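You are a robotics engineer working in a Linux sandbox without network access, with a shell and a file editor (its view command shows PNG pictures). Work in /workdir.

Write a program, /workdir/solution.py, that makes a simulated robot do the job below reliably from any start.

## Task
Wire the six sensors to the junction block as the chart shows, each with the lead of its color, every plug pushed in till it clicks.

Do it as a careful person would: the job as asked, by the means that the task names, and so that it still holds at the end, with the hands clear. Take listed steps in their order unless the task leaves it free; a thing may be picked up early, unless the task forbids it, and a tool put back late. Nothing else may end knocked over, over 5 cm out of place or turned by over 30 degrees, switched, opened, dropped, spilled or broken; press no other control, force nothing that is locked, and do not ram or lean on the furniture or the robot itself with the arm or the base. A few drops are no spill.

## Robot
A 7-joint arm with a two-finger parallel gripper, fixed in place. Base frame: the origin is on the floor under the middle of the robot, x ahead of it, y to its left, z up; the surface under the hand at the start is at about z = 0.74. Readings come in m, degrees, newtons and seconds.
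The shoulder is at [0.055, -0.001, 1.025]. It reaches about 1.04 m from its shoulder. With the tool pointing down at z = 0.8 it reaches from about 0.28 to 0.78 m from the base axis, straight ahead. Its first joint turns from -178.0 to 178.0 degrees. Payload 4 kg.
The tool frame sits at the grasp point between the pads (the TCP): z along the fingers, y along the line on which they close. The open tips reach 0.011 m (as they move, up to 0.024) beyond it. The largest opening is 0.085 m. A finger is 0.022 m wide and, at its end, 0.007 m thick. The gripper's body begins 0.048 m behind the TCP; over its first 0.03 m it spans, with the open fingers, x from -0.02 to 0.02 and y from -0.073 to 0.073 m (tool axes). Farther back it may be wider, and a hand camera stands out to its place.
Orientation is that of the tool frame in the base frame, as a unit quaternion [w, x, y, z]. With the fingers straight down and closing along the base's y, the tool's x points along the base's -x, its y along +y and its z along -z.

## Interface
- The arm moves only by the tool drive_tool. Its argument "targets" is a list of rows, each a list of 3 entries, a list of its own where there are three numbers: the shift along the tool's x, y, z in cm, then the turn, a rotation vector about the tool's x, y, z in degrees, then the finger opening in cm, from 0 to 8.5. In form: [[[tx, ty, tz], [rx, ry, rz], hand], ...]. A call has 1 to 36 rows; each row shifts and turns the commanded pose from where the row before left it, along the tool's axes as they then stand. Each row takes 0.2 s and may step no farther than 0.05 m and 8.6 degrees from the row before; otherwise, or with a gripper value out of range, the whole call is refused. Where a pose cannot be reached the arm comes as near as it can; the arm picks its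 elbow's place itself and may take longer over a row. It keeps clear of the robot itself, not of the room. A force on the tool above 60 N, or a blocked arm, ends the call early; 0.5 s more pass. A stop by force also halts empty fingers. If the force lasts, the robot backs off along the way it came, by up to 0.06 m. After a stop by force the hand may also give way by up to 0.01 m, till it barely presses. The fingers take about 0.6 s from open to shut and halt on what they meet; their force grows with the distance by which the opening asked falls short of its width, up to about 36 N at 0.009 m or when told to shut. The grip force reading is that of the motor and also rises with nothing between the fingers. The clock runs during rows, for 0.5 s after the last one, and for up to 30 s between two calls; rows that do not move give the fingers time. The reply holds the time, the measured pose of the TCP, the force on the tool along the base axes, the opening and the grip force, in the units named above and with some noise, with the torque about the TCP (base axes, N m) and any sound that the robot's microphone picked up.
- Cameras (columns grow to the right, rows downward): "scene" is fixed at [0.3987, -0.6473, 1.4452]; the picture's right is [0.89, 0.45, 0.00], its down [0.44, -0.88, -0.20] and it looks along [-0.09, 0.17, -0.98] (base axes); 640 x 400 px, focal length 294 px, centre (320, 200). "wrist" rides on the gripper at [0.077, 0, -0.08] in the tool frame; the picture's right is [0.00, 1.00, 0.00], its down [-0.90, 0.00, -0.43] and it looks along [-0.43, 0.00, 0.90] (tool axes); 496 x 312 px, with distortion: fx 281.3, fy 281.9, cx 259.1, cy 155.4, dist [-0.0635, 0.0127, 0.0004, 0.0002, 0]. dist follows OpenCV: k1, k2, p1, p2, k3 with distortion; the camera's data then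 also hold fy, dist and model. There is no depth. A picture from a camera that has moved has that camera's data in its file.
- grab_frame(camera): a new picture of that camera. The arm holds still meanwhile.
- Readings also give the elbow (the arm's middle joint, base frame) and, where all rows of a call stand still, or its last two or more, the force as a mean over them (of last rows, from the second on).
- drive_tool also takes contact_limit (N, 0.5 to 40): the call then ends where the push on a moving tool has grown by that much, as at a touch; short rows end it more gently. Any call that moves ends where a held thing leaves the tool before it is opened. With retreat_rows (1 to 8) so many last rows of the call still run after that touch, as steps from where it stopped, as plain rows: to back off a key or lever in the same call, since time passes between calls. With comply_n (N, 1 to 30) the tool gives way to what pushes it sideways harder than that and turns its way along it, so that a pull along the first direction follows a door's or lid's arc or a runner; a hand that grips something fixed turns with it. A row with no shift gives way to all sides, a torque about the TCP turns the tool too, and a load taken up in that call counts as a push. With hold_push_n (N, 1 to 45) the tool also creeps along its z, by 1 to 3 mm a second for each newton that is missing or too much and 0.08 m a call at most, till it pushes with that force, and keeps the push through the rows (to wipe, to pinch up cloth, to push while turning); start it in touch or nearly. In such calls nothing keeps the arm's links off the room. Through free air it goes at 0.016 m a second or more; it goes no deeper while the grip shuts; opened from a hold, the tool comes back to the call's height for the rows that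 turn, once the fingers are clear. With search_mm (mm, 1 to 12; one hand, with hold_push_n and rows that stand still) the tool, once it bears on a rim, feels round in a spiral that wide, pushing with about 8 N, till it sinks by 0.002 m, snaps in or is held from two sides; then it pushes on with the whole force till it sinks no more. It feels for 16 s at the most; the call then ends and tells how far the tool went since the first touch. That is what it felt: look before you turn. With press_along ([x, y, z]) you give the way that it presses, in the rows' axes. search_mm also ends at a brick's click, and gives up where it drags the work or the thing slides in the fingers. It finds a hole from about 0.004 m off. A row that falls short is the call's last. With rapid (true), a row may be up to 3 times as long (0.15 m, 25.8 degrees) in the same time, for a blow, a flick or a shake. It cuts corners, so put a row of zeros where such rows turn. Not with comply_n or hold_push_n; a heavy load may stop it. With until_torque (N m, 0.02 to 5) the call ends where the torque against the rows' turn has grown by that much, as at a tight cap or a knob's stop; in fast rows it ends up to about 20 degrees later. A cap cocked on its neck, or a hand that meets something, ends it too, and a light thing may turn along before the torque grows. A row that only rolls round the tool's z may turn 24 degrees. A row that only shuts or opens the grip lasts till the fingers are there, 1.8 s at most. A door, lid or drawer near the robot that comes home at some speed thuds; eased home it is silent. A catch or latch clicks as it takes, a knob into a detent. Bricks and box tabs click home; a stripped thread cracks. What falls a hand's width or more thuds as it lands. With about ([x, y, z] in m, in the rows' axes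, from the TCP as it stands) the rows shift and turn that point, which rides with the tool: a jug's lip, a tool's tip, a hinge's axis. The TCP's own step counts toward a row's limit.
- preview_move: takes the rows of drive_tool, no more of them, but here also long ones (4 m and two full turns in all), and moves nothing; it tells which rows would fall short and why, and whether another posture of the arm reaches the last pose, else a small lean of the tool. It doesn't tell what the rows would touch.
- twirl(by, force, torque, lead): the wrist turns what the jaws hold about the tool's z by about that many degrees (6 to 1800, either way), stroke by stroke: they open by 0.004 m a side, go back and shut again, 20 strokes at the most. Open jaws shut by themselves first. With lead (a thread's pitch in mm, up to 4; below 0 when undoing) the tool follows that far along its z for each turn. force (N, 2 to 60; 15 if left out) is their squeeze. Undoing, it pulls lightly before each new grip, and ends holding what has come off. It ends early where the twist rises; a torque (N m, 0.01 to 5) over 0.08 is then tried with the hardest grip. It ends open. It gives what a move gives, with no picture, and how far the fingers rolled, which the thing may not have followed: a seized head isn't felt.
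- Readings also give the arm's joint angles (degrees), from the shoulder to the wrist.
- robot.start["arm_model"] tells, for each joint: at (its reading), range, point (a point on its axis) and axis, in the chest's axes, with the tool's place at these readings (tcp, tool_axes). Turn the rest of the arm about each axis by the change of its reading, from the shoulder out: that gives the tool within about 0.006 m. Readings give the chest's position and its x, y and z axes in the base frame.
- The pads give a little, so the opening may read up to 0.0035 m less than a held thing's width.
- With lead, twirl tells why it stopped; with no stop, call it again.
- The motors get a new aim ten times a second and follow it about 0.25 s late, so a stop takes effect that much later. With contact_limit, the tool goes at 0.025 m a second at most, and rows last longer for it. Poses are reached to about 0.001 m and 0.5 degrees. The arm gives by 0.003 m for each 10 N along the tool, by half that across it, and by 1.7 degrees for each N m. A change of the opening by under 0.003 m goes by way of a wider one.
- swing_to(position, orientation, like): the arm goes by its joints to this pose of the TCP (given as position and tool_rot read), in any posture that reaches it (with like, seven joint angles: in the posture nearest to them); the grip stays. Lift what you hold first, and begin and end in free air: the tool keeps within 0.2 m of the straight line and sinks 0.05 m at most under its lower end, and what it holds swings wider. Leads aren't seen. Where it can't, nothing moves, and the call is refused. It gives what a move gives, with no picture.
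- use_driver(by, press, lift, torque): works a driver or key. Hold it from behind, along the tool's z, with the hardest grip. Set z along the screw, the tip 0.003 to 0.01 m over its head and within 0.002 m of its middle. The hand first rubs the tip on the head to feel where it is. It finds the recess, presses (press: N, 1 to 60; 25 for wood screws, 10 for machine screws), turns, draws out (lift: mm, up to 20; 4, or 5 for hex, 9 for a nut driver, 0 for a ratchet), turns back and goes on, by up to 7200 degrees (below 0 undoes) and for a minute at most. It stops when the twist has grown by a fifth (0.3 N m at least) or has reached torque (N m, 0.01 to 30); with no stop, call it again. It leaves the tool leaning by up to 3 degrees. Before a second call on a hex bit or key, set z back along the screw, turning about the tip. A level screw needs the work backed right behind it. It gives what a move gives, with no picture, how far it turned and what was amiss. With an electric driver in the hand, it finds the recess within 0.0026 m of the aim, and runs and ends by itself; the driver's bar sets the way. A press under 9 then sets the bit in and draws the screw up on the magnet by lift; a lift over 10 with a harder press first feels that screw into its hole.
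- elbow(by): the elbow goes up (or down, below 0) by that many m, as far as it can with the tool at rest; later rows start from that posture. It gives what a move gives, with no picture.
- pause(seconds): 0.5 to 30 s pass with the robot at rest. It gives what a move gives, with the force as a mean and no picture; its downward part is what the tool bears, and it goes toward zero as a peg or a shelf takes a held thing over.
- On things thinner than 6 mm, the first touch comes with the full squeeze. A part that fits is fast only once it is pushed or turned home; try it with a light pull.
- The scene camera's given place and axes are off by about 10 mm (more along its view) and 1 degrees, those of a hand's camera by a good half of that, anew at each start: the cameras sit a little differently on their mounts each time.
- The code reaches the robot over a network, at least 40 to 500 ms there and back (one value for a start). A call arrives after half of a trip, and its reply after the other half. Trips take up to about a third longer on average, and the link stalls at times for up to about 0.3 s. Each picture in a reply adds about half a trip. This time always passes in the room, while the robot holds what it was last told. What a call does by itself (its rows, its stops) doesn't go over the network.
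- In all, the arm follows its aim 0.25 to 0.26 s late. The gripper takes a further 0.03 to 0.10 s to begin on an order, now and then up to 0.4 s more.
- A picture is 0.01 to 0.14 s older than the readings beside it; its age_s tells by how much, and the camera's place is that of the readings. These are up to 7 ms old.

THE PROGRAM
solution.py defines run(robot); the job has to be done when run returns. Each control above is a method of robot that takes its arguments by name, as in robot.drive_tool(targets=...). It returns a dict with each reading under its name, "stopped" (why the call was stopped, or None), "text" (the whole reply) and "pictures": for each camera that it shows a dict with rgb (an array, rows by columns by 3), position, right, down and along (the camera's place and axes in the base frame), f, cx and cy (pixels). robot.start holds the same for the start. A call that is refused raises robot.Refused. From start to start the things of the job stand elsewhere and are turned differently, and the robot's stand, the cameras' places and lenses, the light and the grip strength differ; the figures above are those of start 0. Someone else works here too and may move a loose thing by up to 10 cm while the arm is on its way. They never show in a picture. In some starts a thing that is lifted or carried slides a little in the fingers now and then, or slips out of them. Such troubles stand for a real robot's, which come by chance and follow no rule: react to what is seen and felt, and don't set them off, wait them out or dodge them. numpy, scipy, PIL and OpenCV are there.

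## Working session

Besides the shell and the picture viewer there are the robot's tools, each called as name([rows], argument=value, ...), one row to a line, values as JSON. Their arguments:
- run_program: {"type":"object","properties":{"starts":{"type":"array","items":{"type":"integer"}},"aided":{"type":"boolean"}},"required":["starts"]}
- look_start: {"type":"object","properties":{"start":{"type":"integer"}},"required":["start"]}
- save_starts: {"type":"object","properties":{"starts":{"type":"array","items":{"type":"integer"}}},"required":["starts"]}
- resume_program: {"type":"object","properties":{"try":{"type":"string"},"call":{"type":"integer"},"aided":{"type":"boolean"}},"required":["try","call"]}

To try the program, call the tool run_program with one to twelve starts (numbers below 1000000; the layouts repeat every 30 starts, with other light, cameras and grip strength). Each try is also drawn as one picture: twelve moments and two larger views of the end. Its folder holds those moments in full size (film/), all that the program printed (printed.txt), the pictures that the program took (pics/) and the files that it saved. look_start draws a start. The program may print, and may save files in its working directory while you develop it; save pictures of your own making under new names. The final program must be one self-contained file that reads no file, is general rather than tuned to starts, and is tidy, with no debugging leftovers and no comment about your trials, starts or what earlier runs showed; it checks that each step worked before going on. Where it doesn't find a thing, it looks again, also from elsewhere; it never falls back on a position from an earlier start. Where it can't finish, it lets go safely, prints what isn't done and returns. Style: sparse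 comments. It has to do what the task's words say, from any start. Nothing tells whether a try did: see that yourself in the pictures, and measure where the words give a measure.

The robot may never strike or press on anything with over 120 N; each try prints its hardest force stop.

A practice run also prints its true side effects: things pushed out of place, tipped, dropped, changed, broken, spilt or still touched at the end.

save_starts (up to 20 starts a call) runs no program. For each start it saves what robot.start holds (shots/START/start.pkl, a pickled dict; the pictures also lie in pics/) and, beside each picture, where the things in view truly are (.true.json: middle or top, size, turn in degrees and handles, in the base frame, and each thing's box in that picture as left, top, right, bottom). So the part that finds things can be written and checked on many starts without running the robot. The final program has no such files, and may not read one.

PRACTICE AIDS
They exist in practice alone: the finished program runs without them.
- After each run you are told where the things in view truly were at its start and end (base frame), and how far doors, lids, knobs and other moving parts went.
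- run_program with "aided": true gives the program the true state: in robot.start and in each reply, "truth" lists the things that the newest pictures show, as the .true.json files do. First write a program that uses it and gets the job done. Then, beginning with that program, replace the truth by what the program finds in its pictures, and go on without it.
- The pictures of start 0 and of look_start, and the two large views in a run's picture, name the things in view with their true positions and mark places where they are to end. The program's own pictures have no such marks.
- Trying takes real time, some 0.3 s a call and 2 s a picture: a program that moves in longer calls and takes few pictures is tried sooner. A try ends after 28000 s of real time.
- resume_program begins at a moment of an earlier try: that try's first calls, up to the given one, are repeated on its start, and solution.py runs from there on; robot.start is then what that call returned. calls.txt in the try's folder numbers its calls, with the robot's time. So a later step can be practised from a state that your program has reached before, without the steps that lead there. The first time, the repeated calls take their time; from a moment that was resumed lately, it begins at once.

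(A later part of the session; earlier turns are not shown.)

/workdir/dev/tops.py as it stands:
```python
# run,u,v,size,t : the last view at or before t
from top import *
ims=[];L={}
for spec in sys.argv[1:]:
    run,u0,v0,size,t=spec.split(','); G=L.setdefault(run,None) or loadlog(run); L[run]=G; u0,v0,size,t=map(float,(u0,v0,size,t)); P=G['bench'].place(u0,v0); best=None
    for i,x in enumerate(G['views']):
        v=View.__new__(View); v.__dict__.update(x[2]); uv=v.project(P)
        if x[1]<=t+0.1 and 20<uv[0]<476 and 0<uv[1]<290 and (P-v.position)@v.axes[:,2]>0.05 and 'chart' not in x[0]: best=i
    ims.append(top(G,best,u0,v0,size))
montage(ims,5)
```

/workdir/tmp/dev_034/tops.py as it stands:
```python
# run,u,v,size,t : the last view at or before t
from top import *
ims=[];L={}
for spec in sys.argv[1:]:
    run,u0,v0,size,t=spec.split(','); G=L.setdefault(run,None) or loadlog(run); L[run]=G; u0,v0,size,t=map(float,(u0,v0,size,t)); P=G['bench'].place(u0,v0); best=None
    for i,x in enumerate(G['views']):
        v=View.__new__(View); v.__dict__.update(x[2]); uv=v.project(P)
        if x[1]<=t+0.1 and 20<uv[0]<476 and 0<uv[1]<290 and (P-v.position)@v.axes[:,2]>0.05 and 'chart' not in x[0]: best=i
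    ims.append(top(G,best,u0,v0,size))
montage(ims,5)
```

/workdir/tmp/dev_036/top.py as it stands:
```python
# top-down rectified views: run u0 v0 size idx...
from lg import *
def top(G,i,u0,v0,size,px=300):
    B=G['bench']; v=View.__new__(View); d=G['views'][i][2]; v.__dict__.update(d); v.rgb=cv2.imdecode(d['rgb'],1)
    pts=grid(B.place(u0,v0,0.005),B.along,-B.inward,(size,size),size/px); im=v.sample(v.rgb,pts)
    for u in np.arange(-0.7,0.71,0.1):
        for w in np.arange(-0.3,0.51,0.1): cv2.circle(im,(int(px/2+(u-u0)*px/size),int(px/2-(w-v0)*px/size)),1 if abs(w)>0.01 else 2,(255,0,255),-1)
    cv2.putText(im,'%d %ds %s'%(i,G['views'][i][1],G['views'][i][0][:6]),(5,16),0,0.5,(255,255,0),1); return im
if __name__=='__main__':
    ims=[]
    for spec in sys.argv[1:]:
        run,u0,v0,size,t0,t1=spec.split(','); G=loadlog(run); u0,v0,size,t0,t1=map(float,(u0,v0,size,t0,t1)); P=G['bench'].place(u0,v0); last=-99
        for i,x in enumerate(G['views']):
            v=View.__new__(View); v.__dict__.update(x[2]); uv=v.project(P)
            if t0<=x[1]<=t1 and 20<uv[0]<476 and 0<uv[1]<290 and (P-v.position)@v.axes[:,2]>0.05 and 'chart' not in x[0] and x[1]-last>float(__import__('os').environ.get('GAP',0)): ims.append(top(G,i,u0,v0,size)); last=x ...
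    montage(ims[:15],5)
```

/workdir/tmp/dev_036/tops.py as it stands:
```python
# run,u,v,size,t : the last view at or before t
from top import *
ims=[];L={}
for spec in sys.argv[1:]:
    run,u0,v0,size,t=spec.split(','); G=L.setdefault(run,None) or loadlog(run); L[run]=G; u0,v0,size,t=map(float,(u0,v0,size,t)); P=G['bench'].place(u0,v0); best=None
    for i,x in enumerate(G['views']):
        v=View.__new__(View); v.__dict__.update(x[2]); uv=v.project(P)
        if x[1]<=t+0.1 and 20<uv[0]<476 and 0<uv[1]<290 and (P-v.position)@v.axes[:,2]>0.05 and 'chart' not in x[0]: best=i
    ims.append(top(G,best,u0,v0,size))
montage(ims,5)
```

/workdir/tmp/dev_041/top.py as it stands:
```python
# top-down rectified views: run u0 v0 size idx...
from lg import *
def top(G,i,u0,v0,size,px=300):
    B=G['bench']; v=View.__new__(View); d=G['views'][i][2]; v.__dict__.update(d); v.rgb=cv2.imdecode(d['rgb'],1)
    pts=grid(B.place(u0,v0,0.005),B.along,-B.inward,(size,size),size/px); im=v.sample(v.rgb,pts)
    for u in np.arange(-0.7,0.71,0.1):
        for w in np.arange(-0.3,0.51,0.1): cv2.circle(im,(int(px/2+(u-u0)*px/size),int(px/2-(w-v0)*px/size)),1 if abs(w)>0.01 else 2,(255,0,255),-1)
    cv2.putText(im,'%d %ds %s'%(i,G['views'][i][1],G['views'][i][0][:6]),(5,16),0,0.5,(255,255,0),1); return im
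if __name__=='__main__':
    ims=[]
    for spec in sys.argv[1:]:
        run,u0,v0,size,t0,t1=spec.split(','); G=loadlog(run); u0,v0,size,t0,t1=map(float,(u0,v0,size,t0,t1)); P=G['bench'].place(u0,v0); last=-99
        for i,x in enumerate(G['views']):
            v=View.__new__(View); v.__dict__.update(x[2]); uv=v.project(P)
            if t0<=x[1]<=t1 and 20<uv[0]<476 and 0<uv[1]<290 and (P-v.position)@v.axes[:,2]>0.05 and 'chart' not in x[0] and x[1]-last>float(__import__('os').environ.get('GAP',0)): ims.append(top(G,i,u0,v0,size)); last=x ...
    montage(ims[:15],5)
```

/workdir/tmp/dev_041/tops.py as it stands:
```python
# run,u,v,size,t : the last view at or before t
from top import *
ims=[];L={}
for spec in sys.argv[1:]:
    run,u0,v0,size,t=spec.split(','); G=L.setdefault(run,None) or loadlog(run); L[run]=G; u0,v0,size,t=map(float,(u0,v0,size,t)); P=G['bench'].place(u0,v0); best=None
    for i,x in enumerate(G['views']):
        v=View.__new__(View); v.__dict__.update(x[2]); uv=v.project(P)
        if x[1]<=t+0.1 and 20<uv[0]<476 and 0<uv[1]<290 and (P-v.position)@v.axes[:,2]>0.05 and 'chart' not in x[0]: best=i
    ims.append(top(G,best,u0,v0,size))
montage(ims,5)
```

View /workdir/runs/041_start210/film.png

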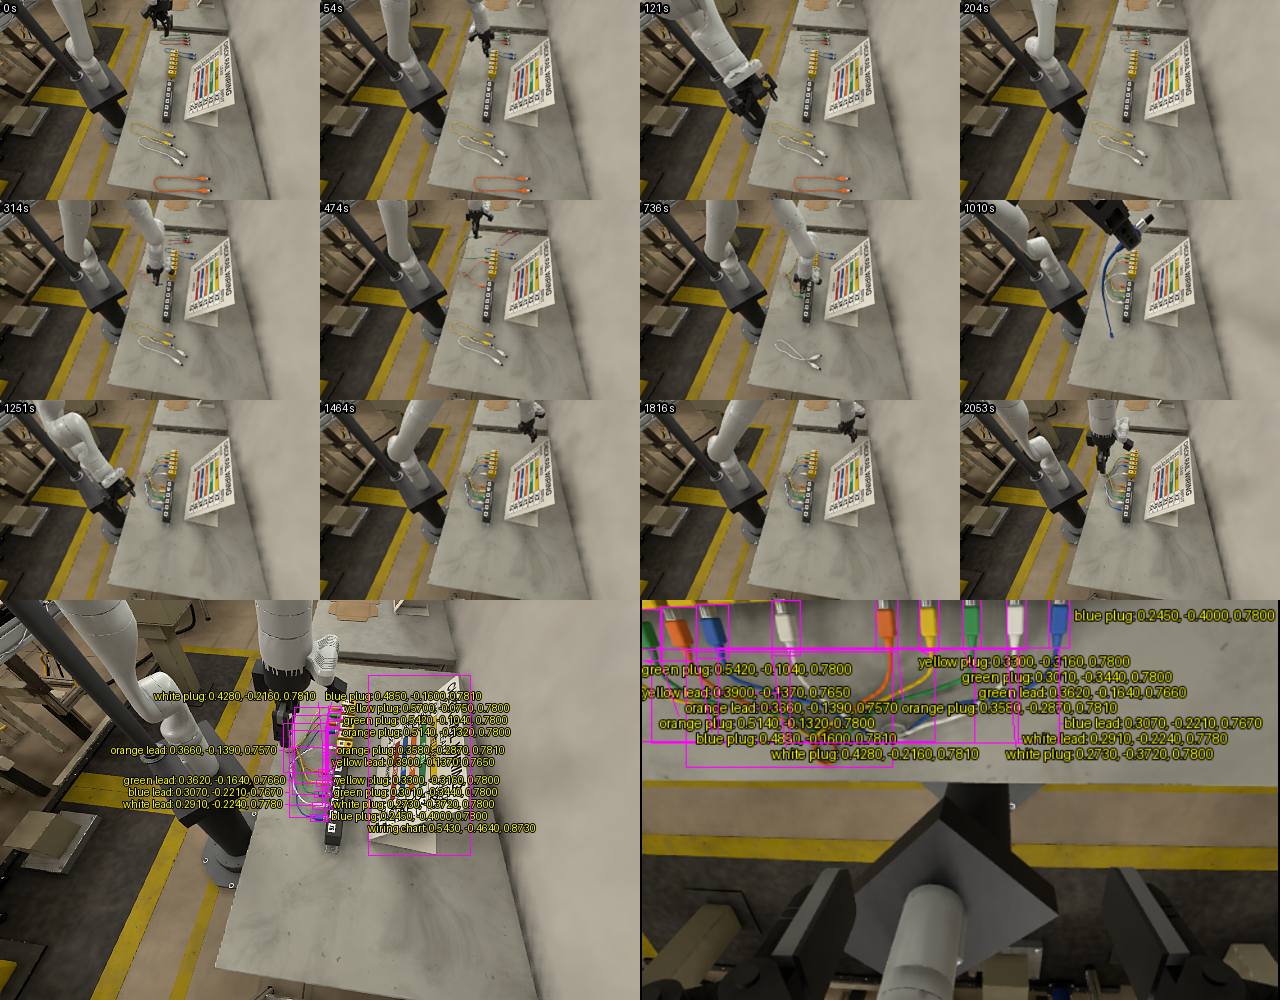

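```bash
cd /workdir; python3 dev/tops.py 041_start210,-0.47,0.1,0.5,126.7 041_start210,-0.47,0.1,0.5,260.2 041_start210,-0.42,0.05,0.5,272 041_start210,-0.47,0.1,0.5,341.7 041_start210,-0.5,0.1,0.5,354 041_start210,-0.5,0.1,0.5,358 041_start210,-0.5,0.1,0.5,437 041_start210,-0.5,0.05,0.5,444 041_start210,-0.5,0.05,0.5,447 041_start210,-0.47,0.1,0.5,526.3; grep scan runs/041_start210/log.txt | grep -v view | head -5 | cut -c1-900; grep -v "   view\|drive" runs/041_start224/log.txt | grep -v scan| cut -c1-200 | awk '$1<1240'
```

```text
 126.7 scan white[0.423, 0.115, 0.007] y-27 p0 b0.89 n0.66; yellow[0.342, 0.046, 0.007] y-12 p0 b0.96 n0.72; yellow[0.386, 0.036, 0.007] y-13 p0 b0.96 n0.80; red[-0.435, 0.116, 0.007] y4 p0 b0.94 n0.71; blue[-0.314, 0.163, 0.007] y-2 p0 b0.93 n0.63; white[0.463, 0.094, 0.007] y-26 p0 b0.87 n0.68; blue[-0.269, 0.161, 0.007] y-3 p0 b0.93 n0.71; red[-0.48, 0.112, 0.007] y4 p0 b0.93 n0.75; green[-0.518, 0.111, 0.007] y8 p0 b0.87 n0.73; orange[0.521, 0.217, 0.007] y7 p0 b0.93 n0.64; green[-0.562, 0.103, 0.007] y8 p0 b0.87 n0.70; orange[0.565, 0.222, 0.007] y7 p0 b0.93 n0.62
 260.2 scan white[0.423, 0.115, 0.007] y-27 p0 b0.89 n0.67; yellow[0.341, 0.046, 0.007] y-12 p0 b0.96 n0.71; yellow[0.386, 0.036, 0.007] y-13 p0 b0.96 n0.82; white[0.463, 0.095, 0.007] y-26 p0 b0.87 n0.69; orange[-0.371, 0.012, 0.007] y23 p0 b0.93 n0.59 crowded; blue[-0.269, 0.16, 0.007] y-3 p0 b0.93 n0.54; blue[-0.316, 0.17, 0.007] y-2 p0 b0.93 n0.54; red[-0.48, 0.112, 0.007] y4 p0 b0.93 n0.75; green[-0.518, 0.111, 0.007] y8 p0 b0.87 n0.73; green[-0.562, 0.103, 0.007] y8 p0 b0.87 n0.70
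 341.7 scan blue[-0.318, 0.171, 0.007] y-3 p0 b0.94 n0.67; red[-0.461, 0.134, 0.007] y13 p0 b0.94 n0.67 crowded; blue[-0.269, 0.16, 0.007] y-3 p0 b0.93 n0.72; red[-0.482, 0.112, 0.007] y0 p0 b0.93 n0.84 crowded; green[-0.518, 0.111, 0.007] y9 p0 b0.87 n0.69; green[-0.562, 0.102, 0.007] y9 p0 b0.87 n0.73; white[0.423, 0.115, 0.007] y-27 p0 b0.89 n0.67; yellow[0.341, 0.046, 0.007] y-12 p0 b0.96 n0.71; yellow[0.386, 0.036, 0.007] y-13 p0 b0.96 n0.82; white[0.463, 0.095, 0.007] y-26 p0 b0.87 n0.69
 436.9 scan green[-0.499, 0.002, 0.007] y43 p0 b0.90 n0.54; blue[-0.317, 0.171, 0.007] y-3 p0 b0.93 n0.52; blue[-0.269, 0.16, 0.007] y-3 p0 b0.92 n0.55; white[0.423, 0.115, 0.007] y-27 p0 b0.89 n0.67; yellow[0.341, 0.046, 0.007] y-12 p0 b0.96 n0.71; yellow[0.386, 0.036, 0.007] y-13 p0 b0.96 n0.82; white[0.463, 0.095, 0.007] y-26 p0 b0.87 n0.69
 526.2 scan blue[-0.317, 0.171, 0.007] y-3 p0 b0.93 n0.64; blue[-0.269, 0.16, 0.007] y-2 p0 b0.92 n0.71; white[0.423, 0.115, 0.007] y-27 p0 b0.89 n0.67; yellow[0.341, 0.046, 0.007] y-12 p0 b0.96 n0.71; yellow[0.386, 0.036, 0.007] y-13 p0 b0.96 n0.82; white[0.463, 0.095, 0.007] y-26 p0 b0.87 n0.69
  90.3 prepared {'yellow': (0, 1), 'green': (1, 2), 'orange': (2, 0), 'blue': (3, 4), 'red': (4, 5), 'white': (5, 3)} [ 0.0088  0.006  -0.0115 -0.0064  0.0059 -0.0026]
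 110.3 WIRE white[0.359, 0.146, 0.007] y-2 p0 b0.86 n0.76 crowded flip1 tilt0 roll0 op0.026 cost0.0 direct []
 125.9  sight white[0.358, 0.146, 0.007] y-2 p0 b0.90 n0.92 crowded
 125.9  take white[0.358, 0.146, 0.007] y-2 p0 b0.90 n0.92 crowded flip1 tilt0 roll0 op0.026 cost0.0 direct 
 134.5  took 0.0152 c[-0.9, 0.0, 19.7] pitch0.1 yaw0.0 off [-1.8 -2.5  2. ]
 172.2  laid [0.43, -0.04, 0.0]
 180.1  refit c[-2.1, -0.1, 19.3] pitch-1.6 yaw-0.2 0.0148
 188.9  pushed True ['snap'] off [0.  0.8 1.2]
 196.5 WIRE white[0.428, -0.044, 0.007] y-45 p0 b0.81 n0.81 flip1 tilt0 roll0 op0.026 cost0.0 direct ['X']
 203.2  sight white[0.428, -0.044, 0.007] y-46 p0 b0.89 n0.88
 203.2  take white[0.428, -0.044, 0.007] y-46 p0 b0.89 n0.88 flip1 tilt0 roll0 op0.026 cost0.0 direct 
 210.7  took 0.0155 c[-0.2, -0.0, 18.9] pitch-0.1 yaw0.0 off [-0.2 -0.2  0.2]
 242.3  refit c[-1.4, -0.2, 18.4] pitch-0.3 yaw-0.3 0.0149
 251.5  pushed True ['snap'] off [-0.3  1.   0.4]
 262.9 WIRE blue[-0.383, 0.205, 0.007] y3 p0 b0.92 n0.75 flip1 tilt10 roll0 op0.021 cost1.5 direct []
 287.7  sight blue[-0.383, 0.205, 0.007] y2 p0 b0.93 n0.83
 287.7  take blue[-0.383, 0.205, 0.007] y2 p0 b0.93 n0.83 flip1 tilt10 roll0 op0.021 cost1.4 direct 
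 295.3  took 0.015 c[0.1, 0.0, 20.1] pitch10.0 yaw-0.0 off [ 0.5  1.  -0. ]
 349.3  laid [0.44, -0.04, 0.0]
 357.1  refit c[-1.3, 0.0, 20.2] pitch10.1 yaw-1.0 0.0148
 368.2  pushed True ['snap'] off [-1.1  1.5 -0.2]
 387.5 WIRE blue[0.437, 0.007, 0.007] y-31 p0 b0.92 n0.77 flip1 tilt0 roll0 op0.026 cost0.0 direct ['X']
 396.3  sight blue[0.437, 0.007, 0.007] y-31 p0 b0.93 n0.87
 396.3  take blue[0.437, 0.007, 0.007] y-31 p0 b0.93 n0.87 flip1 tilt0 roll0 op0.026 cost0.0 direct 
 403.6  took 0.0147 c[-0.3, 0.0, 18.6] pitch0.1 yaw-0.0 off [ 0.2 -0.2  0.1]
 440.5  refit c[-1.1, 0.1, 18.5] pitch-1.6 yaw-0.7 0.0147
 451.4  pushed True ['snap'] off [0.2 1.5 0.2]
 463.6 WIRE yellow[0.238, 0.246, 0.007] y-36 p0 b0.92 n0.81 flip1 tilt10 roll0 op0.026 cost0.3 direct []
 486.7  sight yellow[0.238, 0.246, 0.007] y-37 p0 b0.95 n0.83
 486.7  take yellow[0.238, 0.246, 0.007] y-37 p0 b0.95 n0.83 flip1 tilt10 roll0 op0.026 cost0.3 direct 
 495.0  took 0.0154 c[-1.1, -0.0, 19.2] pitch10.1 yaw0.0 off [ 0.2 -1.  -0.4]
 548.0  laid [-0.38, -0.06, 0.0]
 555.9  refit c[-2.0, -0.1, 19.3] pitch10.4 yaw-0.4 0.0149
 563.5  pushed True ['snap'] off [-0.4  1.6 -0.4]
 583.3 WIRE yellow[-0.434, -0.053, 0.007] y30 p0 b0.94 n0.75 flip1 tilt0 roll0 op0.026 cost0.0 direct ['S']
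 592.8  sight yellow[-0.434, -0.054, 0.007] y29 p0 b0.96 n0.85
 592.8  take yellow[-0.434, -0.054, 0.007] y29 p0 b0.96 n0.85 flip1 tilt0 roll0 op0.026 cost0.0 direct 
 600.3  took 0.015 c[-0.3, 0.0, 18.7] pitch0.1 yaw-0.0 off [0.4 0.9 0. ]
 634.4  refit c[-0.8, -0.0, 18.8] pitch-1.6 yaw-0.0 0.015
 644.9  pushed True ['snap'] off [-0.3  0.9  0.5]
 656.7 WIRE orange[0.427, 0.229, 0.007] y0 p0 b0.94 n0.76 flip1 tilt20 roll0 op0.026 cost0.7 direct []
 670.0  sight orange[0.427, 0.229, 0.007] y0 p0 b0.95 n0.84
 670.0  take orange[0.427, 0.229, 0.007] y0 p0 b0.95 n0.84 flip1 tilt20 roll0 op0.026 cost0.7 direct 
 676.5  took 0.0146 c[-0.1, -0.0, 21.6] pitch20.0 yaw-0.0 off [-0.7  0.7 -0.1]
 730.5  laid [-0.38, -0.06, 0.0]
 738.2  refit c[-0.1, -0.1, 21.5] pitch20.8 yaw-0.2 0.0146
 749.1  pushed True ['snap'] off [-0.   2.2 -0.4]
 766.9 WIRE orange[-0.393, -0.047, 0.007] y40 p0 b0.92 n0.71 flip1 tilt0 roll0 op0.026 cost0.0 direct ['S']
 776.4  sight orange[-0.393, -0.048, 0.007] y39 p0 b0.94 n0.83
 776.4  take orange[-0.393, -0.048, 0.007] y39 p0 b0.94 n0.83 flip1 tilt0 roll0 op0.026 cost0.0 direct 
 783.7  took 0.0153 c[0.3, -0.0, 18.6] pitch-0.0 yaw0.0 off [-0.4 -0.1  0.1]
 814.0  refit c[-0.0, -0.2, 18.9] pitch-1.5 yaw-0.3 0.0147
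 821.5  pushed True ['snap'] off [-0.1  1.4  0.9]
 833.4 WIRE green[-0.509, 0.213, 0.007] y40 p0 b0.90 n0.74 flip1 tilt20 roll0 op0.021 cost2.0 direct []
 846.0  sight green[-0.509, 0.213, 0.007] y40 p0 b0.94 n0.81
 846.0  take green[-0.509, 0.213, 0.007] y40 p0 b0.94 n0.81 flip1 tilt20 roll0 op0.021 cost2.0 direct 
 855.5  took 0.0148 c[-0.7, -0.0, 21.0] pitch20.0 yaw0.0 off [-0.2 -0.1 -0.3]
 892.2  laid [-0.38, -0.03, 0.0]
 900.0  refit c[-1.1, -0.0, 20.7] pitch21.6 yaw-0.4 0.0147
 910.9  pushed True ['snap'] off [-0.1  2.   0.4]
 920.4 WIRE green[-0.4, -0.016, 0.007] y24 p0 b0.90 n0.73 flip1 tilt0 roll0 op0.026 cost0.0 direct ['S']
 928.9  sight green[-0.399, -0.017, 0.007] y24 p0 b0.91 n0.88
 928.9  take green[-0.399, -0.017, 0.007] y24 p0 b0.91 n0.88 flip1 tilt0 roll0 op0.026 cost0.0 direct 
 937.3  took 0.0147 c[-0.2, -0.0, 18.7] pitch-0.0 yaw0.0 off [ 0.1 -0.2  0. ]
 972.4  refit c[-0.3, -0.1, 18.9] pitch-2.1 yaw-0.0 0.0147
 983.6  pushed True ['snap'] off [-0.5  1.8  1.2]
 997.2 WIRE red[-0.326, 0.206, 0.007] y-30 p0 b0.91 n0.82 crowded flip1 tilt30 roll-16 op0.021 cost5.9 direct []
1018.4  sight red[-0.326, 0.205, 0.007] y-31 p0 b0.93 n0.87 crowded
1018.4  take red[-0.326, 0.205, 0.007] y-31 p0 b0.93 n0.87 crowded flip1 tilt30 roll-16 op0.021 cost5.3 direct 
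1028.2  took 0.0163 c[-4.6, 0.0, 26.4] pitch30.0 yaw-0.0 off [-0.1 -0.   0.5]
1031.6 !! TROUBLE in carry the lead caught or slipped | stopped in row 1: the held thing left the tool; the commanded pose is now the measured one | w 0.0001 [-0.337, 0.201, 0.082] 
1031.6 !! TROUBLE in wire the lead caught or slipped | stopped in row 1: the held thing left the tool; the commanded pose is now the measured one | w 0.0001 [-0.337, 0.201, 0.082] 
1053.8 SEARCH red
1115.2 DRAG red
1115.2  hold [-0.374, 0.202, 0.025] 0.014
1122.2  hold [-0.362, 0.207, 0.025] 0.014
1154.9  set down [-0.38, 0.08, 0.0]
1160.9 WIRE red[-0.363, 0.181, 0.007] y0 p0 b0.93 n0.77 flip1 tilt0 roll0 op0.021 cost1.5 direct []
1166.2  glance red[-0.336, 0.247, 0.007] y2 p0 b0.95 n0.85 hand [-0.363, 0.193, 0.116]
1169.6  glance red[-0.338, 0.288, 0.007] y-9 p0 b0.93 n0.84 hand [-0.342, 0.249, 0.061]
1173.4  glance red[-0.317, 0.334, 0.007] y1 p0 b0.93 n0.86 crowded hand [-0.347, 0.273, 0.06]
1173.4 !! TROUBLE in chase the plug got away | None | w 0.0209 [-0.347, 0.273, 0.06] 
1178.6 SEARCH red
1207.0 DRAG red
1207.0 !! TROUBLE in hold_for the lead offers no hold | None | w 0.0853 [-0.253, 0.172, 0.157] 
1225.8 SEARCH red
```

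View /workdir/tmp/a.png

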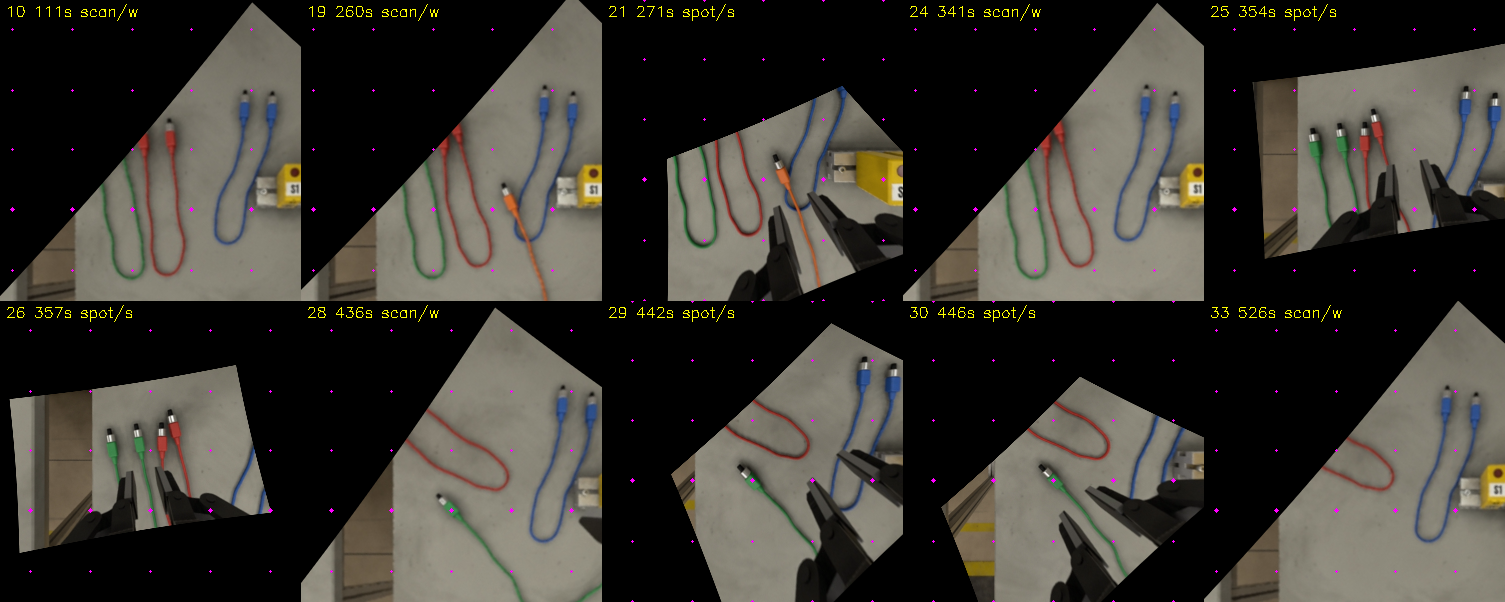

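```bash
cd /workdir; grep "   view" runs/041_start210/log.txt | awk '$1>420 && $1<960' | cut -c1-90; cat dev/lg.py; python3 dev/lg.py 041_start210 28 32 33 39 40 44
```

```text
 436.9    view 28 scan/wire [-9, 22, -29, 87, 17, 50, -15]
 442.9    view 29 spot/sight/pick_up [-5, 67, -19, 25, 18, 90, -4]
 446.9    view 30 spot/sight/pick_up [4, 70, -18, 22, 17, 89, -12]
 496.1    view 31 refit_held/line_up [-59, 30, -4, 117, 4, 33, 7]
 521.8    view 32 scan/wire [-15, 31, -15, 70, 10, 55, -6]
 526.2    view 33 scan/wire [-13, 12, -21, 99, 7, 45, -6]
 536.7    view 34 spot/sight/pick_up [-86, 49, 5, 60, -4, 71, 32]
 540.3    view 35 spot/sight/pick_up [-79, 45, 3, 74, -2, 61, 24]
 623.7    view 36 refit_held/line_up [-18, 41, -20, 96, 17, 46, -54]
 646.8    view 37 scan/wire [-85, 0, 7, 111, -7, 44, 16]
 651.2    view 38 scan/wire [-77, 21, 1, 84, -4, 50, 10]
 658.7    view 39 scan/wire [-15, 17, -28, 93, 13, 48, -11]
 665.5    view 40 spot/sight/pick_up [-10, 56, -18, 47, 15, 78, -18]
 669.2    view 41 spot/sight/pick_up [0, 63, -16, 38, 15, 80, -25]
 719.9    view 42 refit_held/line_up [-53, 29, -4, 118, 3, 33, 1]
 744.7    view 43 scan/wire [-16, 32, -15, 69, 10, 56, -6]
 749.0    view 44 scan/wire [-12, 12, -21, 99, 8, 45, -7]
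 759.8    view 45 spot/sight/pick_up [-79, 42, -4, 74, 3, 63, 53]
 763.8    view 46 spot/sight/pick_up [-83, 57, -3, 50, 2, 73, 59]
 822.5    view 47 refit_held/line_up [-68, 31, -9, 115, 8, 34, 9]
 848.3    view 48 scan/wire [-88, 4, 2, 107, -7, 44, 15]
 855.9    view 49 view_chart/pick_up [-10, -18, 11, 124, 42, 33, -52]
 865.7    view 50 spot/sight/pick_up [-80, 44, 0, 70, 0, 66, 13]
 869.2    view 51 spot/sight/pick_up [-70, 45, 0, 75, 0, 60, 4]
 911.0    view 52 refit_held/line_up [-38, 31, -13, 115, 12, 35, -27]
 934.3    view 53 scan/wire [-83, 0, 9, 111, -7, 45, 16]
 938.8    view 54 scan/wire [-77, 21, 1, 84, -5, 50, 10]
 948.7    view 55 spot/sight/pick_up [-22, 56, -4, 46, 3, 78, -31]
 954.3    view 56 spot/sight/pick_up [-14, 70, -2, 20, 2, 90, -37]
from env import *
def loadlog(run):
    G=pickle.load(open(f'runs/{run}/log.pkl','rb'))
    rows=[Row('S',[0,0,0],0),Row('X',[0,0,0],0)]; [r.set(v) for r,v in zip(rows,G['rows'])]
    G['bench']=Bench(rows,Chart(*G['chart'])); return G
def getview(G,i,solids=None):
    tag,t,d,held,seated=G['views'][i][:5]; v=View.__new__(View); v.time=t; v.__dict__.update(d); v.rgb=cv2.imdecode(d['rgb'],1)
    B=G['bench']; B.seated={}
    for c,k in seated:
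        row=B.rows[k]; B.seated[c,k]=Plug(c,row.sockets[G['wiring'][c][k=='X']]-SEATED*row.inward,row.inward)
    v.sort_colours(B.solids() if solids is None else solids)
    h=None
    if held: h=Plug.__new__(Plug); h.__dict__.update(held)
    return v,h
if __name__=='__main__':
    G=pickle.load(open(f'runs/{sys.argv[1]}/log.pkl','rb')); ims=[]
    idx=[i for i,x in enumerate(G['views']) if sys.argv[2] in x[0]][:12] if not sys.argv[2].isdigit() else map(int,sys.argv[2:])
    for i in idx:
        im=cv2.imdecode(G['views'][i][2]['rgb'],1); cv2.putText(im,'%d %s'%(i,G['views'][i][0][:14]),(5,16),0,0.5,(255,0,255),2); ims.append(im)
    montage(ims,min(3,len(ims)))
```

View /workdir/tmp/a.png

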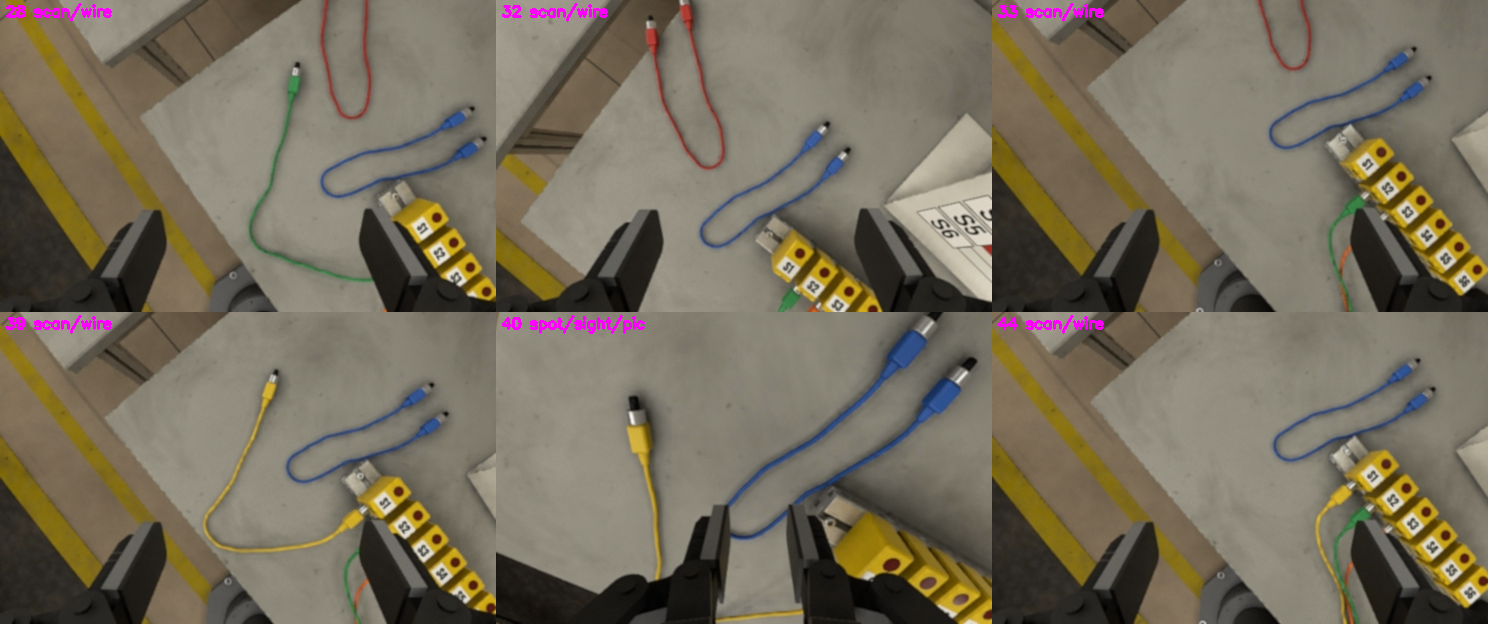

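```bash
cd /workdir; grep -v "   view\|drive" runs/041_start217/log.txt | cut -c1-260 | awk '$1>860'; python3 dev/tops.py 041_start217,-0.4,0.1,0.5,130 041_start217,-0.35,0.05,0.4,1342 041_start217,-0.35,0.05,0.4,1386 041_start217,-0.35,0.05,0.4,1422 041_start217,-0.35,0.05,0.4,1430 041_start217,-0.35,0.05,0.4,1433 041_start217,-0.35,0.05,0.4,1468 041_start217,-0.35,0.05,0.4,1509 041_start217,-0.35,0.05,0.4,1590 041_start217,-0.35,0.05,0.4,1620
```

```text
 862.1  refit c[-0.7, -0.2, 18.6] pitch-0.1 yaw0.1 0.0148
 870.3  pushed True ['snap'] off [-0.6 -0.   2.1]
 883.6 scan blue[-0.189, 0.298, 0.007] y-80 p0 b0.79 n0.00; orange[0.504, 0.252, 0.007] y-23 p0 b0.94 n0.36
 883.6 WIRE orange[0.504, 0.252, 0.007] y-23 p0 b0.94 n0.36 flip1 tilt30 roll0 op0.026 cost3.0 INDIRECT []
 896.0 !! TROUBLE in sight the plug is not where it was | None | w 0.0259 [0.482, 0.201, 0.107] 
 926.4 scan blue[-0.19, 0.297, 0.007] y-81 p0 b0.82 n0.00
 926.4 WIRE blue[-0.19, 0.297, 0.007] y-81 p0 b0.82 n0.00 flip-1 tilt-30 roll-9 op0.026 cost8.6 INDIRECT []
 947.5 !! TROUBLE in sight the plug is not where it was | None | w 0.0263 [-0.24, 0.273, 0.107] 
 970.8 scan blue[-0.19, 0.297, 0.007] y-80 p0 b0.81 n0.00
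 970.8 WIRE blue[-0.19, 0.297, 0.007] y-80 p0 b0.81 n0.00 flip-1 tilt-30 roll-9 op0.026 cost11.2 INDIRECT []
 994.0 !! TROUBLE in sight the plug is not where it was | None | w 0.026 [-0.241, 0.271, 0.107] 
1017.1 scan blue[-0.19, 0.297, 0.007] y-81 p0 b0.80 n0.00
1017.1 WIRE blue[-0.19, 0.297, 0.007] y-81 p0 b0.80 n0.00 flip-1 tilt-30 roll-9 op0.021 cost14.0 INDIRECT []
1038.5 !! TROUBLE in sight the plug is not where it was | None | w 0.0215 [-0.241, 0.272, 0.108] 
1062.6 scan blue[-0.19, 0.297, 0.007] y-81 p0 b0.81 n0.00
1062.6 SEARCH orange
1090.7 scan blue[-0.19, 0.297, 0.007] y-80 p0 b0.82 n0.00
1096.8 scan blue[-0.19, 0.297, 0.007] y-80 p0 b0.82 n0.00
1100.9 scan orange[0.582, 0.265, 0.007] y-62 p0 b0.95 n0.84 crowded; orange[0.588, 0.24, 0.007] y-47 p0 b0.95 n0.85 crowded; blue[-0.19, 0.297, 0.007] y-80 p0 b0.82 n0.00
1100.9 WIRE orange[0.588, 0.24, 0.007] y-47 p0 b0.95 n0.85 crowded flip1 tilt40 roll16 op0.021 cost6.9 INDIRECT []
1112.1  sight orange[0.588, 0.24, 0.007] y-48 p0 b0.95 n0.88 crowded
1112.1  take orange[0.588, 0.24, 0.007] y-48 p0 b0.95 n0.88 crowded flip1 tilt40 roll16 op0.021 cost7.2 INDIRECT 
1122.0  took 0.0156 c[-6.8, 0.0, 26.4] pitch39.9 yaw-0.0 off [ 0.3 -0.5  1.9]
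1140.4  set down [0.36, 0.16, 0.0]
1150.1 scan orange[0.362, 0.17, 0.007] y19 p0 b0.93 n0.61; orange[0.57, 0.182, 0.007] y-78 p0 b0.93 n0.77; blue[-0.19, 0.297, 0.007] y-80 p0 b0.82 n0.00
1150.1 WIRE orange[0.57, 0.182, 0.007] y-78 p0 b0.93 n0.77 flip1 tilt20 roll16 op0.026 cost2.4 direct []
1160.2  sight orange[0.57, 0.182, 0.007] y-79 p0 b0.95 n0.88
1160.2  take orange[0.57, 0.182, 0.007] y-79 p0 b0.95 n0.88 flip1 tilt20 roll16 op0.026 cost2.4 direct 
1168.8  took 0.0159 c[-3.4, 0.0, 27.3] pitch20.3 yaw0.0 off [ 0.2 -0.1  1.4]
1224.1  laid [-0.41, -0.02, 0.0]
1232.5  refit c[-2.8, 1.0, 27.2] pitch20.4 yaw1.3 0.0159
1244.3  pushed True ['snap'] off [-0.6  2.4  1.2]
1263.9 scan orange[-0.411, -0.014, 0.007] y69 p0 b0.93 n0.54; blue[-0.19, 0.297, 0.007] y-80 p0 b0.82 n0.00
1263.9 WIRE orange[-0.411, -0.014, 0.007] y69 p0 b0.93 n0.54 flip1 tilt0 roll0 op0.026 cost0.0 direct ['S']
1274.7  sight orange[-0.411, -0.013, 0.007] y68 p0 b0.94 n0.81
1274.7  take orange[-0.411, -0.013, 0.007] y68 p0 b0.94 n0.81 flip1 tilt0 roll0 op0.026 cost0.0 direct 
1283.1  took 0.0147 c[0.4, 0.0, 19.1] pitch-0.1 yaw-0.0 off [-0.4 -0.3  0.5]
1315.2  refit c[0.0, 0.2, 19.2] pitch-1.0 yaw0.0 0.0147
1326.7  pushed True ['snap'] off [-0.3  0.8  1.6]
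1341.3 scan blue[-0.19, 0.297, 0.007] y-81 p0 b0.83 n0.00
1341.3 SEARCH blue
1362.2 scan blue[-0.19, 0.297, 0.007] y-82 p0 b0.82 n0.00
1373.5 scan blue[-0.19, 0.297, 0.007] y-82 p0 b0.82 n0.00
1378.2 scan blue[-0.192, 0.297, 0.007] y-82 p0 b0.94 n0.00
1378.2 DRAG blue
1378.2  hold [-0.312, 0.292, 0.027] 0.026
1384.4 scan blue[-0.192, 0.297, 0.007] y-82 p0 b0.92 n0.00
1384.4  hold [-0.318, 0.295, 0.027] 0.026
1415.1  set down [-0.32, 0.2, 0.0]
1420.5 scan blue[-0.554, 0.149, 0.007] y68 p0 b0.88 n0.48
1420.5 WIRE blue[-0.554, 0.149, 0.007] y68 p0 b0.88 n0.48 flip1 tilt10 roll0 op0.026 cost0.3 direct []
1425.5  glance blue[-0.578, 0.242, 0.007] y55 p0 b0.93 n0.86 hand [-0.549, 0.147, 0.115]
1429.2 !! TROUBLE in glance the plug is not where it was | None | w 0.0256 [-0.57, 0.228, 0.06] 
1432.5 scan 
1432.5 SEARCH blue
1453.6 scan blue[-0.363, -0.102, 0.007] y-149 p0 b0.91 n0.63; blue[-0.31, 0.007, 0.007] y-129 p0 b0.90 n0.70; blue[-0.306, -0.082, 0.007] y-125 p0 b0.88 n0.75
1453.6 WIRE blue[-0.306, -0.082, 0.007] y-125 p0 b0.88 n0.75 flip1 tilt0 roll0 op0.026 cost0.1 direct []
1468.0  sight blue[-0.313, -0.017, 0.007] y-120 p0 b0.78 n0.90 crowded
1468.0 !! TROUBLE in pick_up the plug is hemmed in | None | w 0.0257 [-0.304, -0.084, 0.117] 
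1495.8 scan blue[-0.314, -0.019, 0.007] y-115 p0 b0.93 n0.71 crowded
1495.8 WIRE blue[-0.314, -0.019, 0.007] y-115 p0 b0.93 n0.71 crowded flip1 tilt10 roll0 op0.026 cost1.0 direct []
1509.2  sight blue[-0.317, -0.027, 0.007] y-101 p0 b0.92 n0.88 crowded
1509.2 !! TROUBLE in pick_up the plug is hemmed in | None | w 0.0259 [-0.331, -0.009, 0.116] 
1536.1 scan blue[-0.317, -0.026, 0.007] y-101 p0 b0.94 n0.72 crowded
1536.1 SEARCH blue
1561.7 scan blue[-0.315, -0.019, 0.007] y-115 p0 b0.93 n0.70 crowded
1572.7 scan blue[-0.315, -0.019, 0.007] y-115 p0 b0.93 n0.70 crowded
1576.6 scan blue[-0.315, -0.019, 0.007] y-115 p0 b0.93 n0.70 crowded
1582.0 scan blue[-0.313, -0.019, 0.007] y-77 p0 b0.95 n0.93 crowded
1590.2 scan blue[-0.315, -0.018, 0.007] y-115 p0 b0.91 n0.88 crowded
1590.2 DRAG blue
1590.2 !! TROUBLE in hold_for the lead offers no hold | None | w 0.0851 [-0.27, 0.031, 0.192] 
1610.6 scan blue[-0.314, -0.019, 0.007] y-115 p0 b0.93 n0.71 crowded
1625.9 doubtful []
```

View /workdir/tmp/a.png

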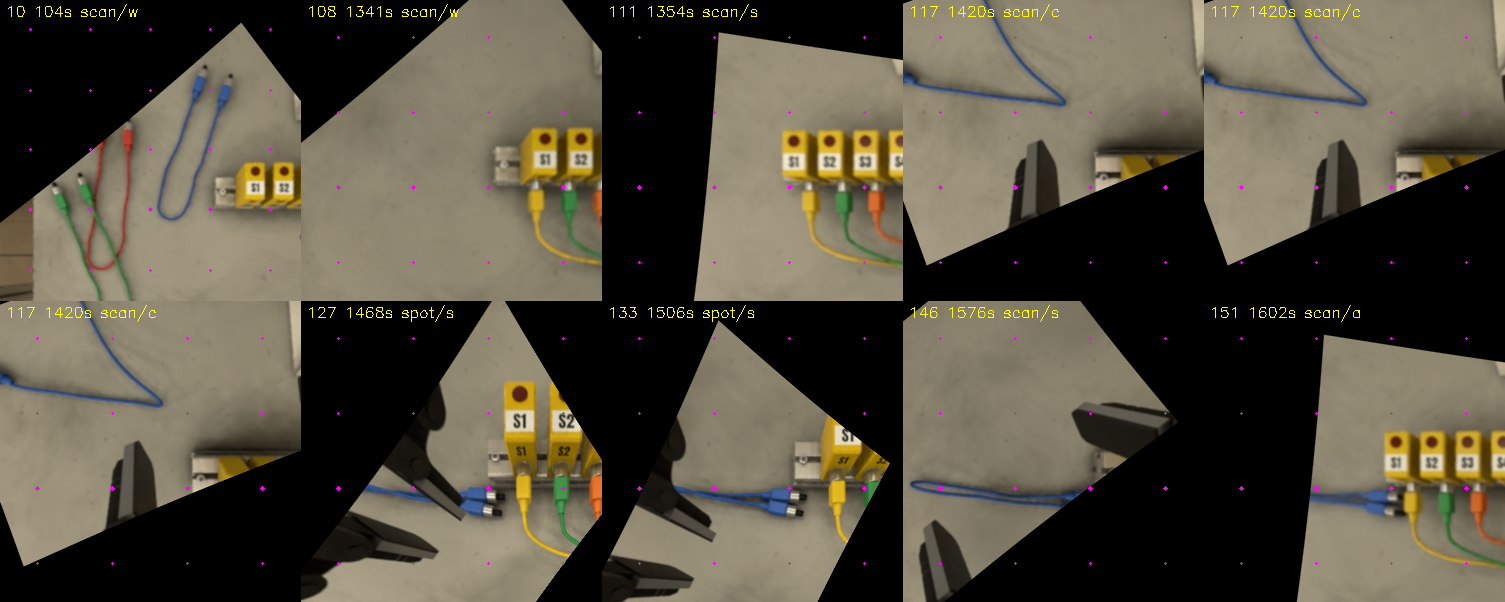

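```bash
cd /workdir; grep -v "   view\|drive" runs/041_start214/log.txt | cut -c1-200 | awk '$1>1090 && $1<1730' | grep -v " scan " ; grep -v "   view\|drive" runs/041_start239/log.txt | cut -c1-200 | awk '$1>1135 && $1<1300'| grep -v " scan "; python3 dev/tops.py 041_start214,-0.35,0.2,0.45,1146 041_start214,-0.35,0.15,0.45,1172 041_start214,-0.35,0.25,0.45,1381 041_start214,-0.35,0.15,0.45,1408 041_start214,-0.35,0.25,0.45,1514 041_start214,-0.35,0.25,0.45,1660 041_start224,-0.35,0.2,0.45,1016 041_start224,-0.35,0.2,0.45,1122 041_start224,-0.35,0.15,0.45,1161 041_start224,-0.33,0.3,0.45,1173.4 041_start224,-0.33,0.3,0.45,1178.6 041_start217,-0.3,0.3,0.45,1385 041_start239,-0.4,0.3,0.45,1187 041_start239,-0.4,0.1,0.45,1250 041_start217,0.5,0.25,0.45,1101
```

```text
1097.8 SEARCH red
1139.9 DRAG red
1139.9  hold [-0.511, 0.133, 0.027] 0.014
1143.6  hold [-0.489, 0.128, 0.027] 0.014
1166.5  set down [-0.38, 0.14, 0.0]
1170.0 WIRE red[-0.271, 0.097, 0.007] y-63 p0 b0.91 n0.45 flip1 tilt0 roll-16 op0.026 cost1.8 direct []
1175.2  glance red[-0.282, 0.181, 0.007] y-60 p0 b0.92 n0.89 hand [-0.263, 0.136, 0.118]
1178.0 !! TROUBLE in glance the plug is not where it was | None | w 0.0268 [-0.288, 0.23, 0.055] 
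1182.8 SEARCH red
1215.1 WIRE red[-0.481, 0.35, 0.007] y-15 p0 b0.91 n0.76 crowded flip1 tilt40 roll16 op0.026 cost3.1 direct []
1223.0  sight red[-0.481, 0.35, 0.007] y-14 p0 b0.91 n0.72 crowded
1223.0  take red[-0.481, 0.35, 0.007] y-14 p0 b0.91 n0.72 crowded flip1 tilt40 roll16 op0.026 cost3.1 direct 
1230.7 !! TROUBLE in close_on something is in the fingers' way | None | w 0.0264 [-0.475, 0.283, 0.099] 
1249.6 SEARCH red
1301.1 WIRE red[-0.471, 0.356, 0.007] y6 p0 b0.94 n0.76 crowded flip1 tilt40 roll0 op0.026 cost3.3 direct []
1309.1  sight red[-0.472, 0.355, 0.007] y6 p0 b0.92 n0.75 crowded
1309.1 !! TROUBLE in pick_up the plug is hemmed in | None | w 0.0259 [-0.464, 0.288, 0.101] 
1329.3 SEARCH red
1374.3 DRAG red
1374.3  hold [-0.457, 0.264, 0.028] 0.014
1377.2  hold [-0.457, 0.264, 0.028] 0.014
1402.5  set down [-0.34, 0.18, 0.0]
1406.7 WIRE red[-0.335, 0.221, 0.007] y3 p0 b0.92 n0.72 flip1 tilt10 roll0 op0.026 cost0.3 direct []
1410.2  glance red[-0.251, 0.236, 0.007] y-17 p0 b0.90 n0.84 hand [-0.335, 0.227, 0.114]
1414.3 !! TROUBLE in glance the plug is not where it was | None | w 0.0265 [-0.181, 0.24, 0.055] 
1417.7 WIRE red[-0.223, 0.293, 0.007] y-36 p0 b0.92 n0.82 flip1 tilt10 roll0 op0.026 cost0.4 direct []
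1421.9  glance red[-0.301, 0.349, 0.007] y-15 p0 b0.91 n0.86 hand [-0.227, 0.288, 0.115]
1425.1  glance red[-0.378, 0.374, 0.007] y6 p0 b0.73 n0.84 hand [-0.332, 0.346, 0.054]
1428.6  glance red[-0.449, 0.387, 0.007] y29 p0 b0.93 n0.81 crowded hand [-0.377, 0.349, 0.054]
1434.2  glance red[-0.495, 0.432, 0.007] y28 p0 b0.94 n0.76 hand [-0.481, 0.377, 0.054]
1434.2 !! TROUBLE in chase the plug got away | None | w 0.0206 [-0.481, 0.377, 0.054] 
1440.9 SEARCH red
1507.9 DRAG red
1507.9  hold [-0.409, 0.29, 0.028] 0.026
1526.1  hold [-0.402, 0.285, 0.028] 0.026
1543.3  draw near
1597.7 SEARCH red
1653.6 DRAG red
1653.6  hold [-0.469, 0.083, 0.025] 0.014
1662.7  hold [-0.47, 0.083, 0.025] 0.014
1685.4  set down [-0.36, 0.14, 0.0]
1689.0 WIRE red[-0.337, 0.137, 0.007] y-39 p0 b0.93 n0.74 flip1 tilt0 roll0 op0.026 cost0.0 direct []
1693.6  glance red[-0.338, 0.137, 0.007] y-39 p0 b0.92 n0.89 hand [-0.321, 0.156, 0.116]
1693.6  take red[-0.338, 0.137, 0.007] y-39 p0 b0.92 n0.89 flip1 tilt0 roll0 op0.026 cost0.0 direct 
1701.7  took 0.0152 c[-0.2, -0.0, 18.8] pitch0.2 yaw-0.0 off [-0.6 -0.1  0.3]
1142.0 SEARCH red
1180.7 DRAG red
1180.7  hold [-0.353, 0.299, 0.028] 0.026
1191.4  hold [-0.354, 0.297, 0.028] 0.026
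1200.2  draw near
1251.0 WIRE red[-0.414, 0.122, 0.007] y-23 p0 b0.92 n0.70 flip1 tilt0 roll0 op0.026 cost3.3 direct []
1258.6  glance red[-0.414, 0.122, 0.007] y-22 p0 b0.81 n0.88 hand [-0.404, 0.145, 0.115]
1258.6  take red[-0.414, 0.122, 0.007] y-22 p0 b0.81 n0.88 flip1 tilt0 roll0 op0.026 cost3.0 direct 
1266.5 !! TROUBLE in close_on something is in the fingers' way | None | w 0.0255 [-0.415, 0.121, 0.117] 
1270.0 WIRE red[-0.412, 0.082, 0.007] y-18 p0 b0.94 n0.84 crowded flip1 tilt20 roll16 op0.026 cost3.3 direct []
1277.3  glance red[-0.412, 0.083, 0.007] y-18 p0 b0.93 n0.89 crowded hand [-0.386, 0.06, 0.114]
1277.3  take red[-0.412, 0.083, 0.007] y-18 p0 b0.93 n0.89 crowded flip1 tilt20 roll16 op0.026 cost3.4 direct 
1287.4  took 0.0157 c[-3.2, 0.0, 26.0] pitch19.7 yaw-0.0 off [ 1.  -0.3  1.4]
```

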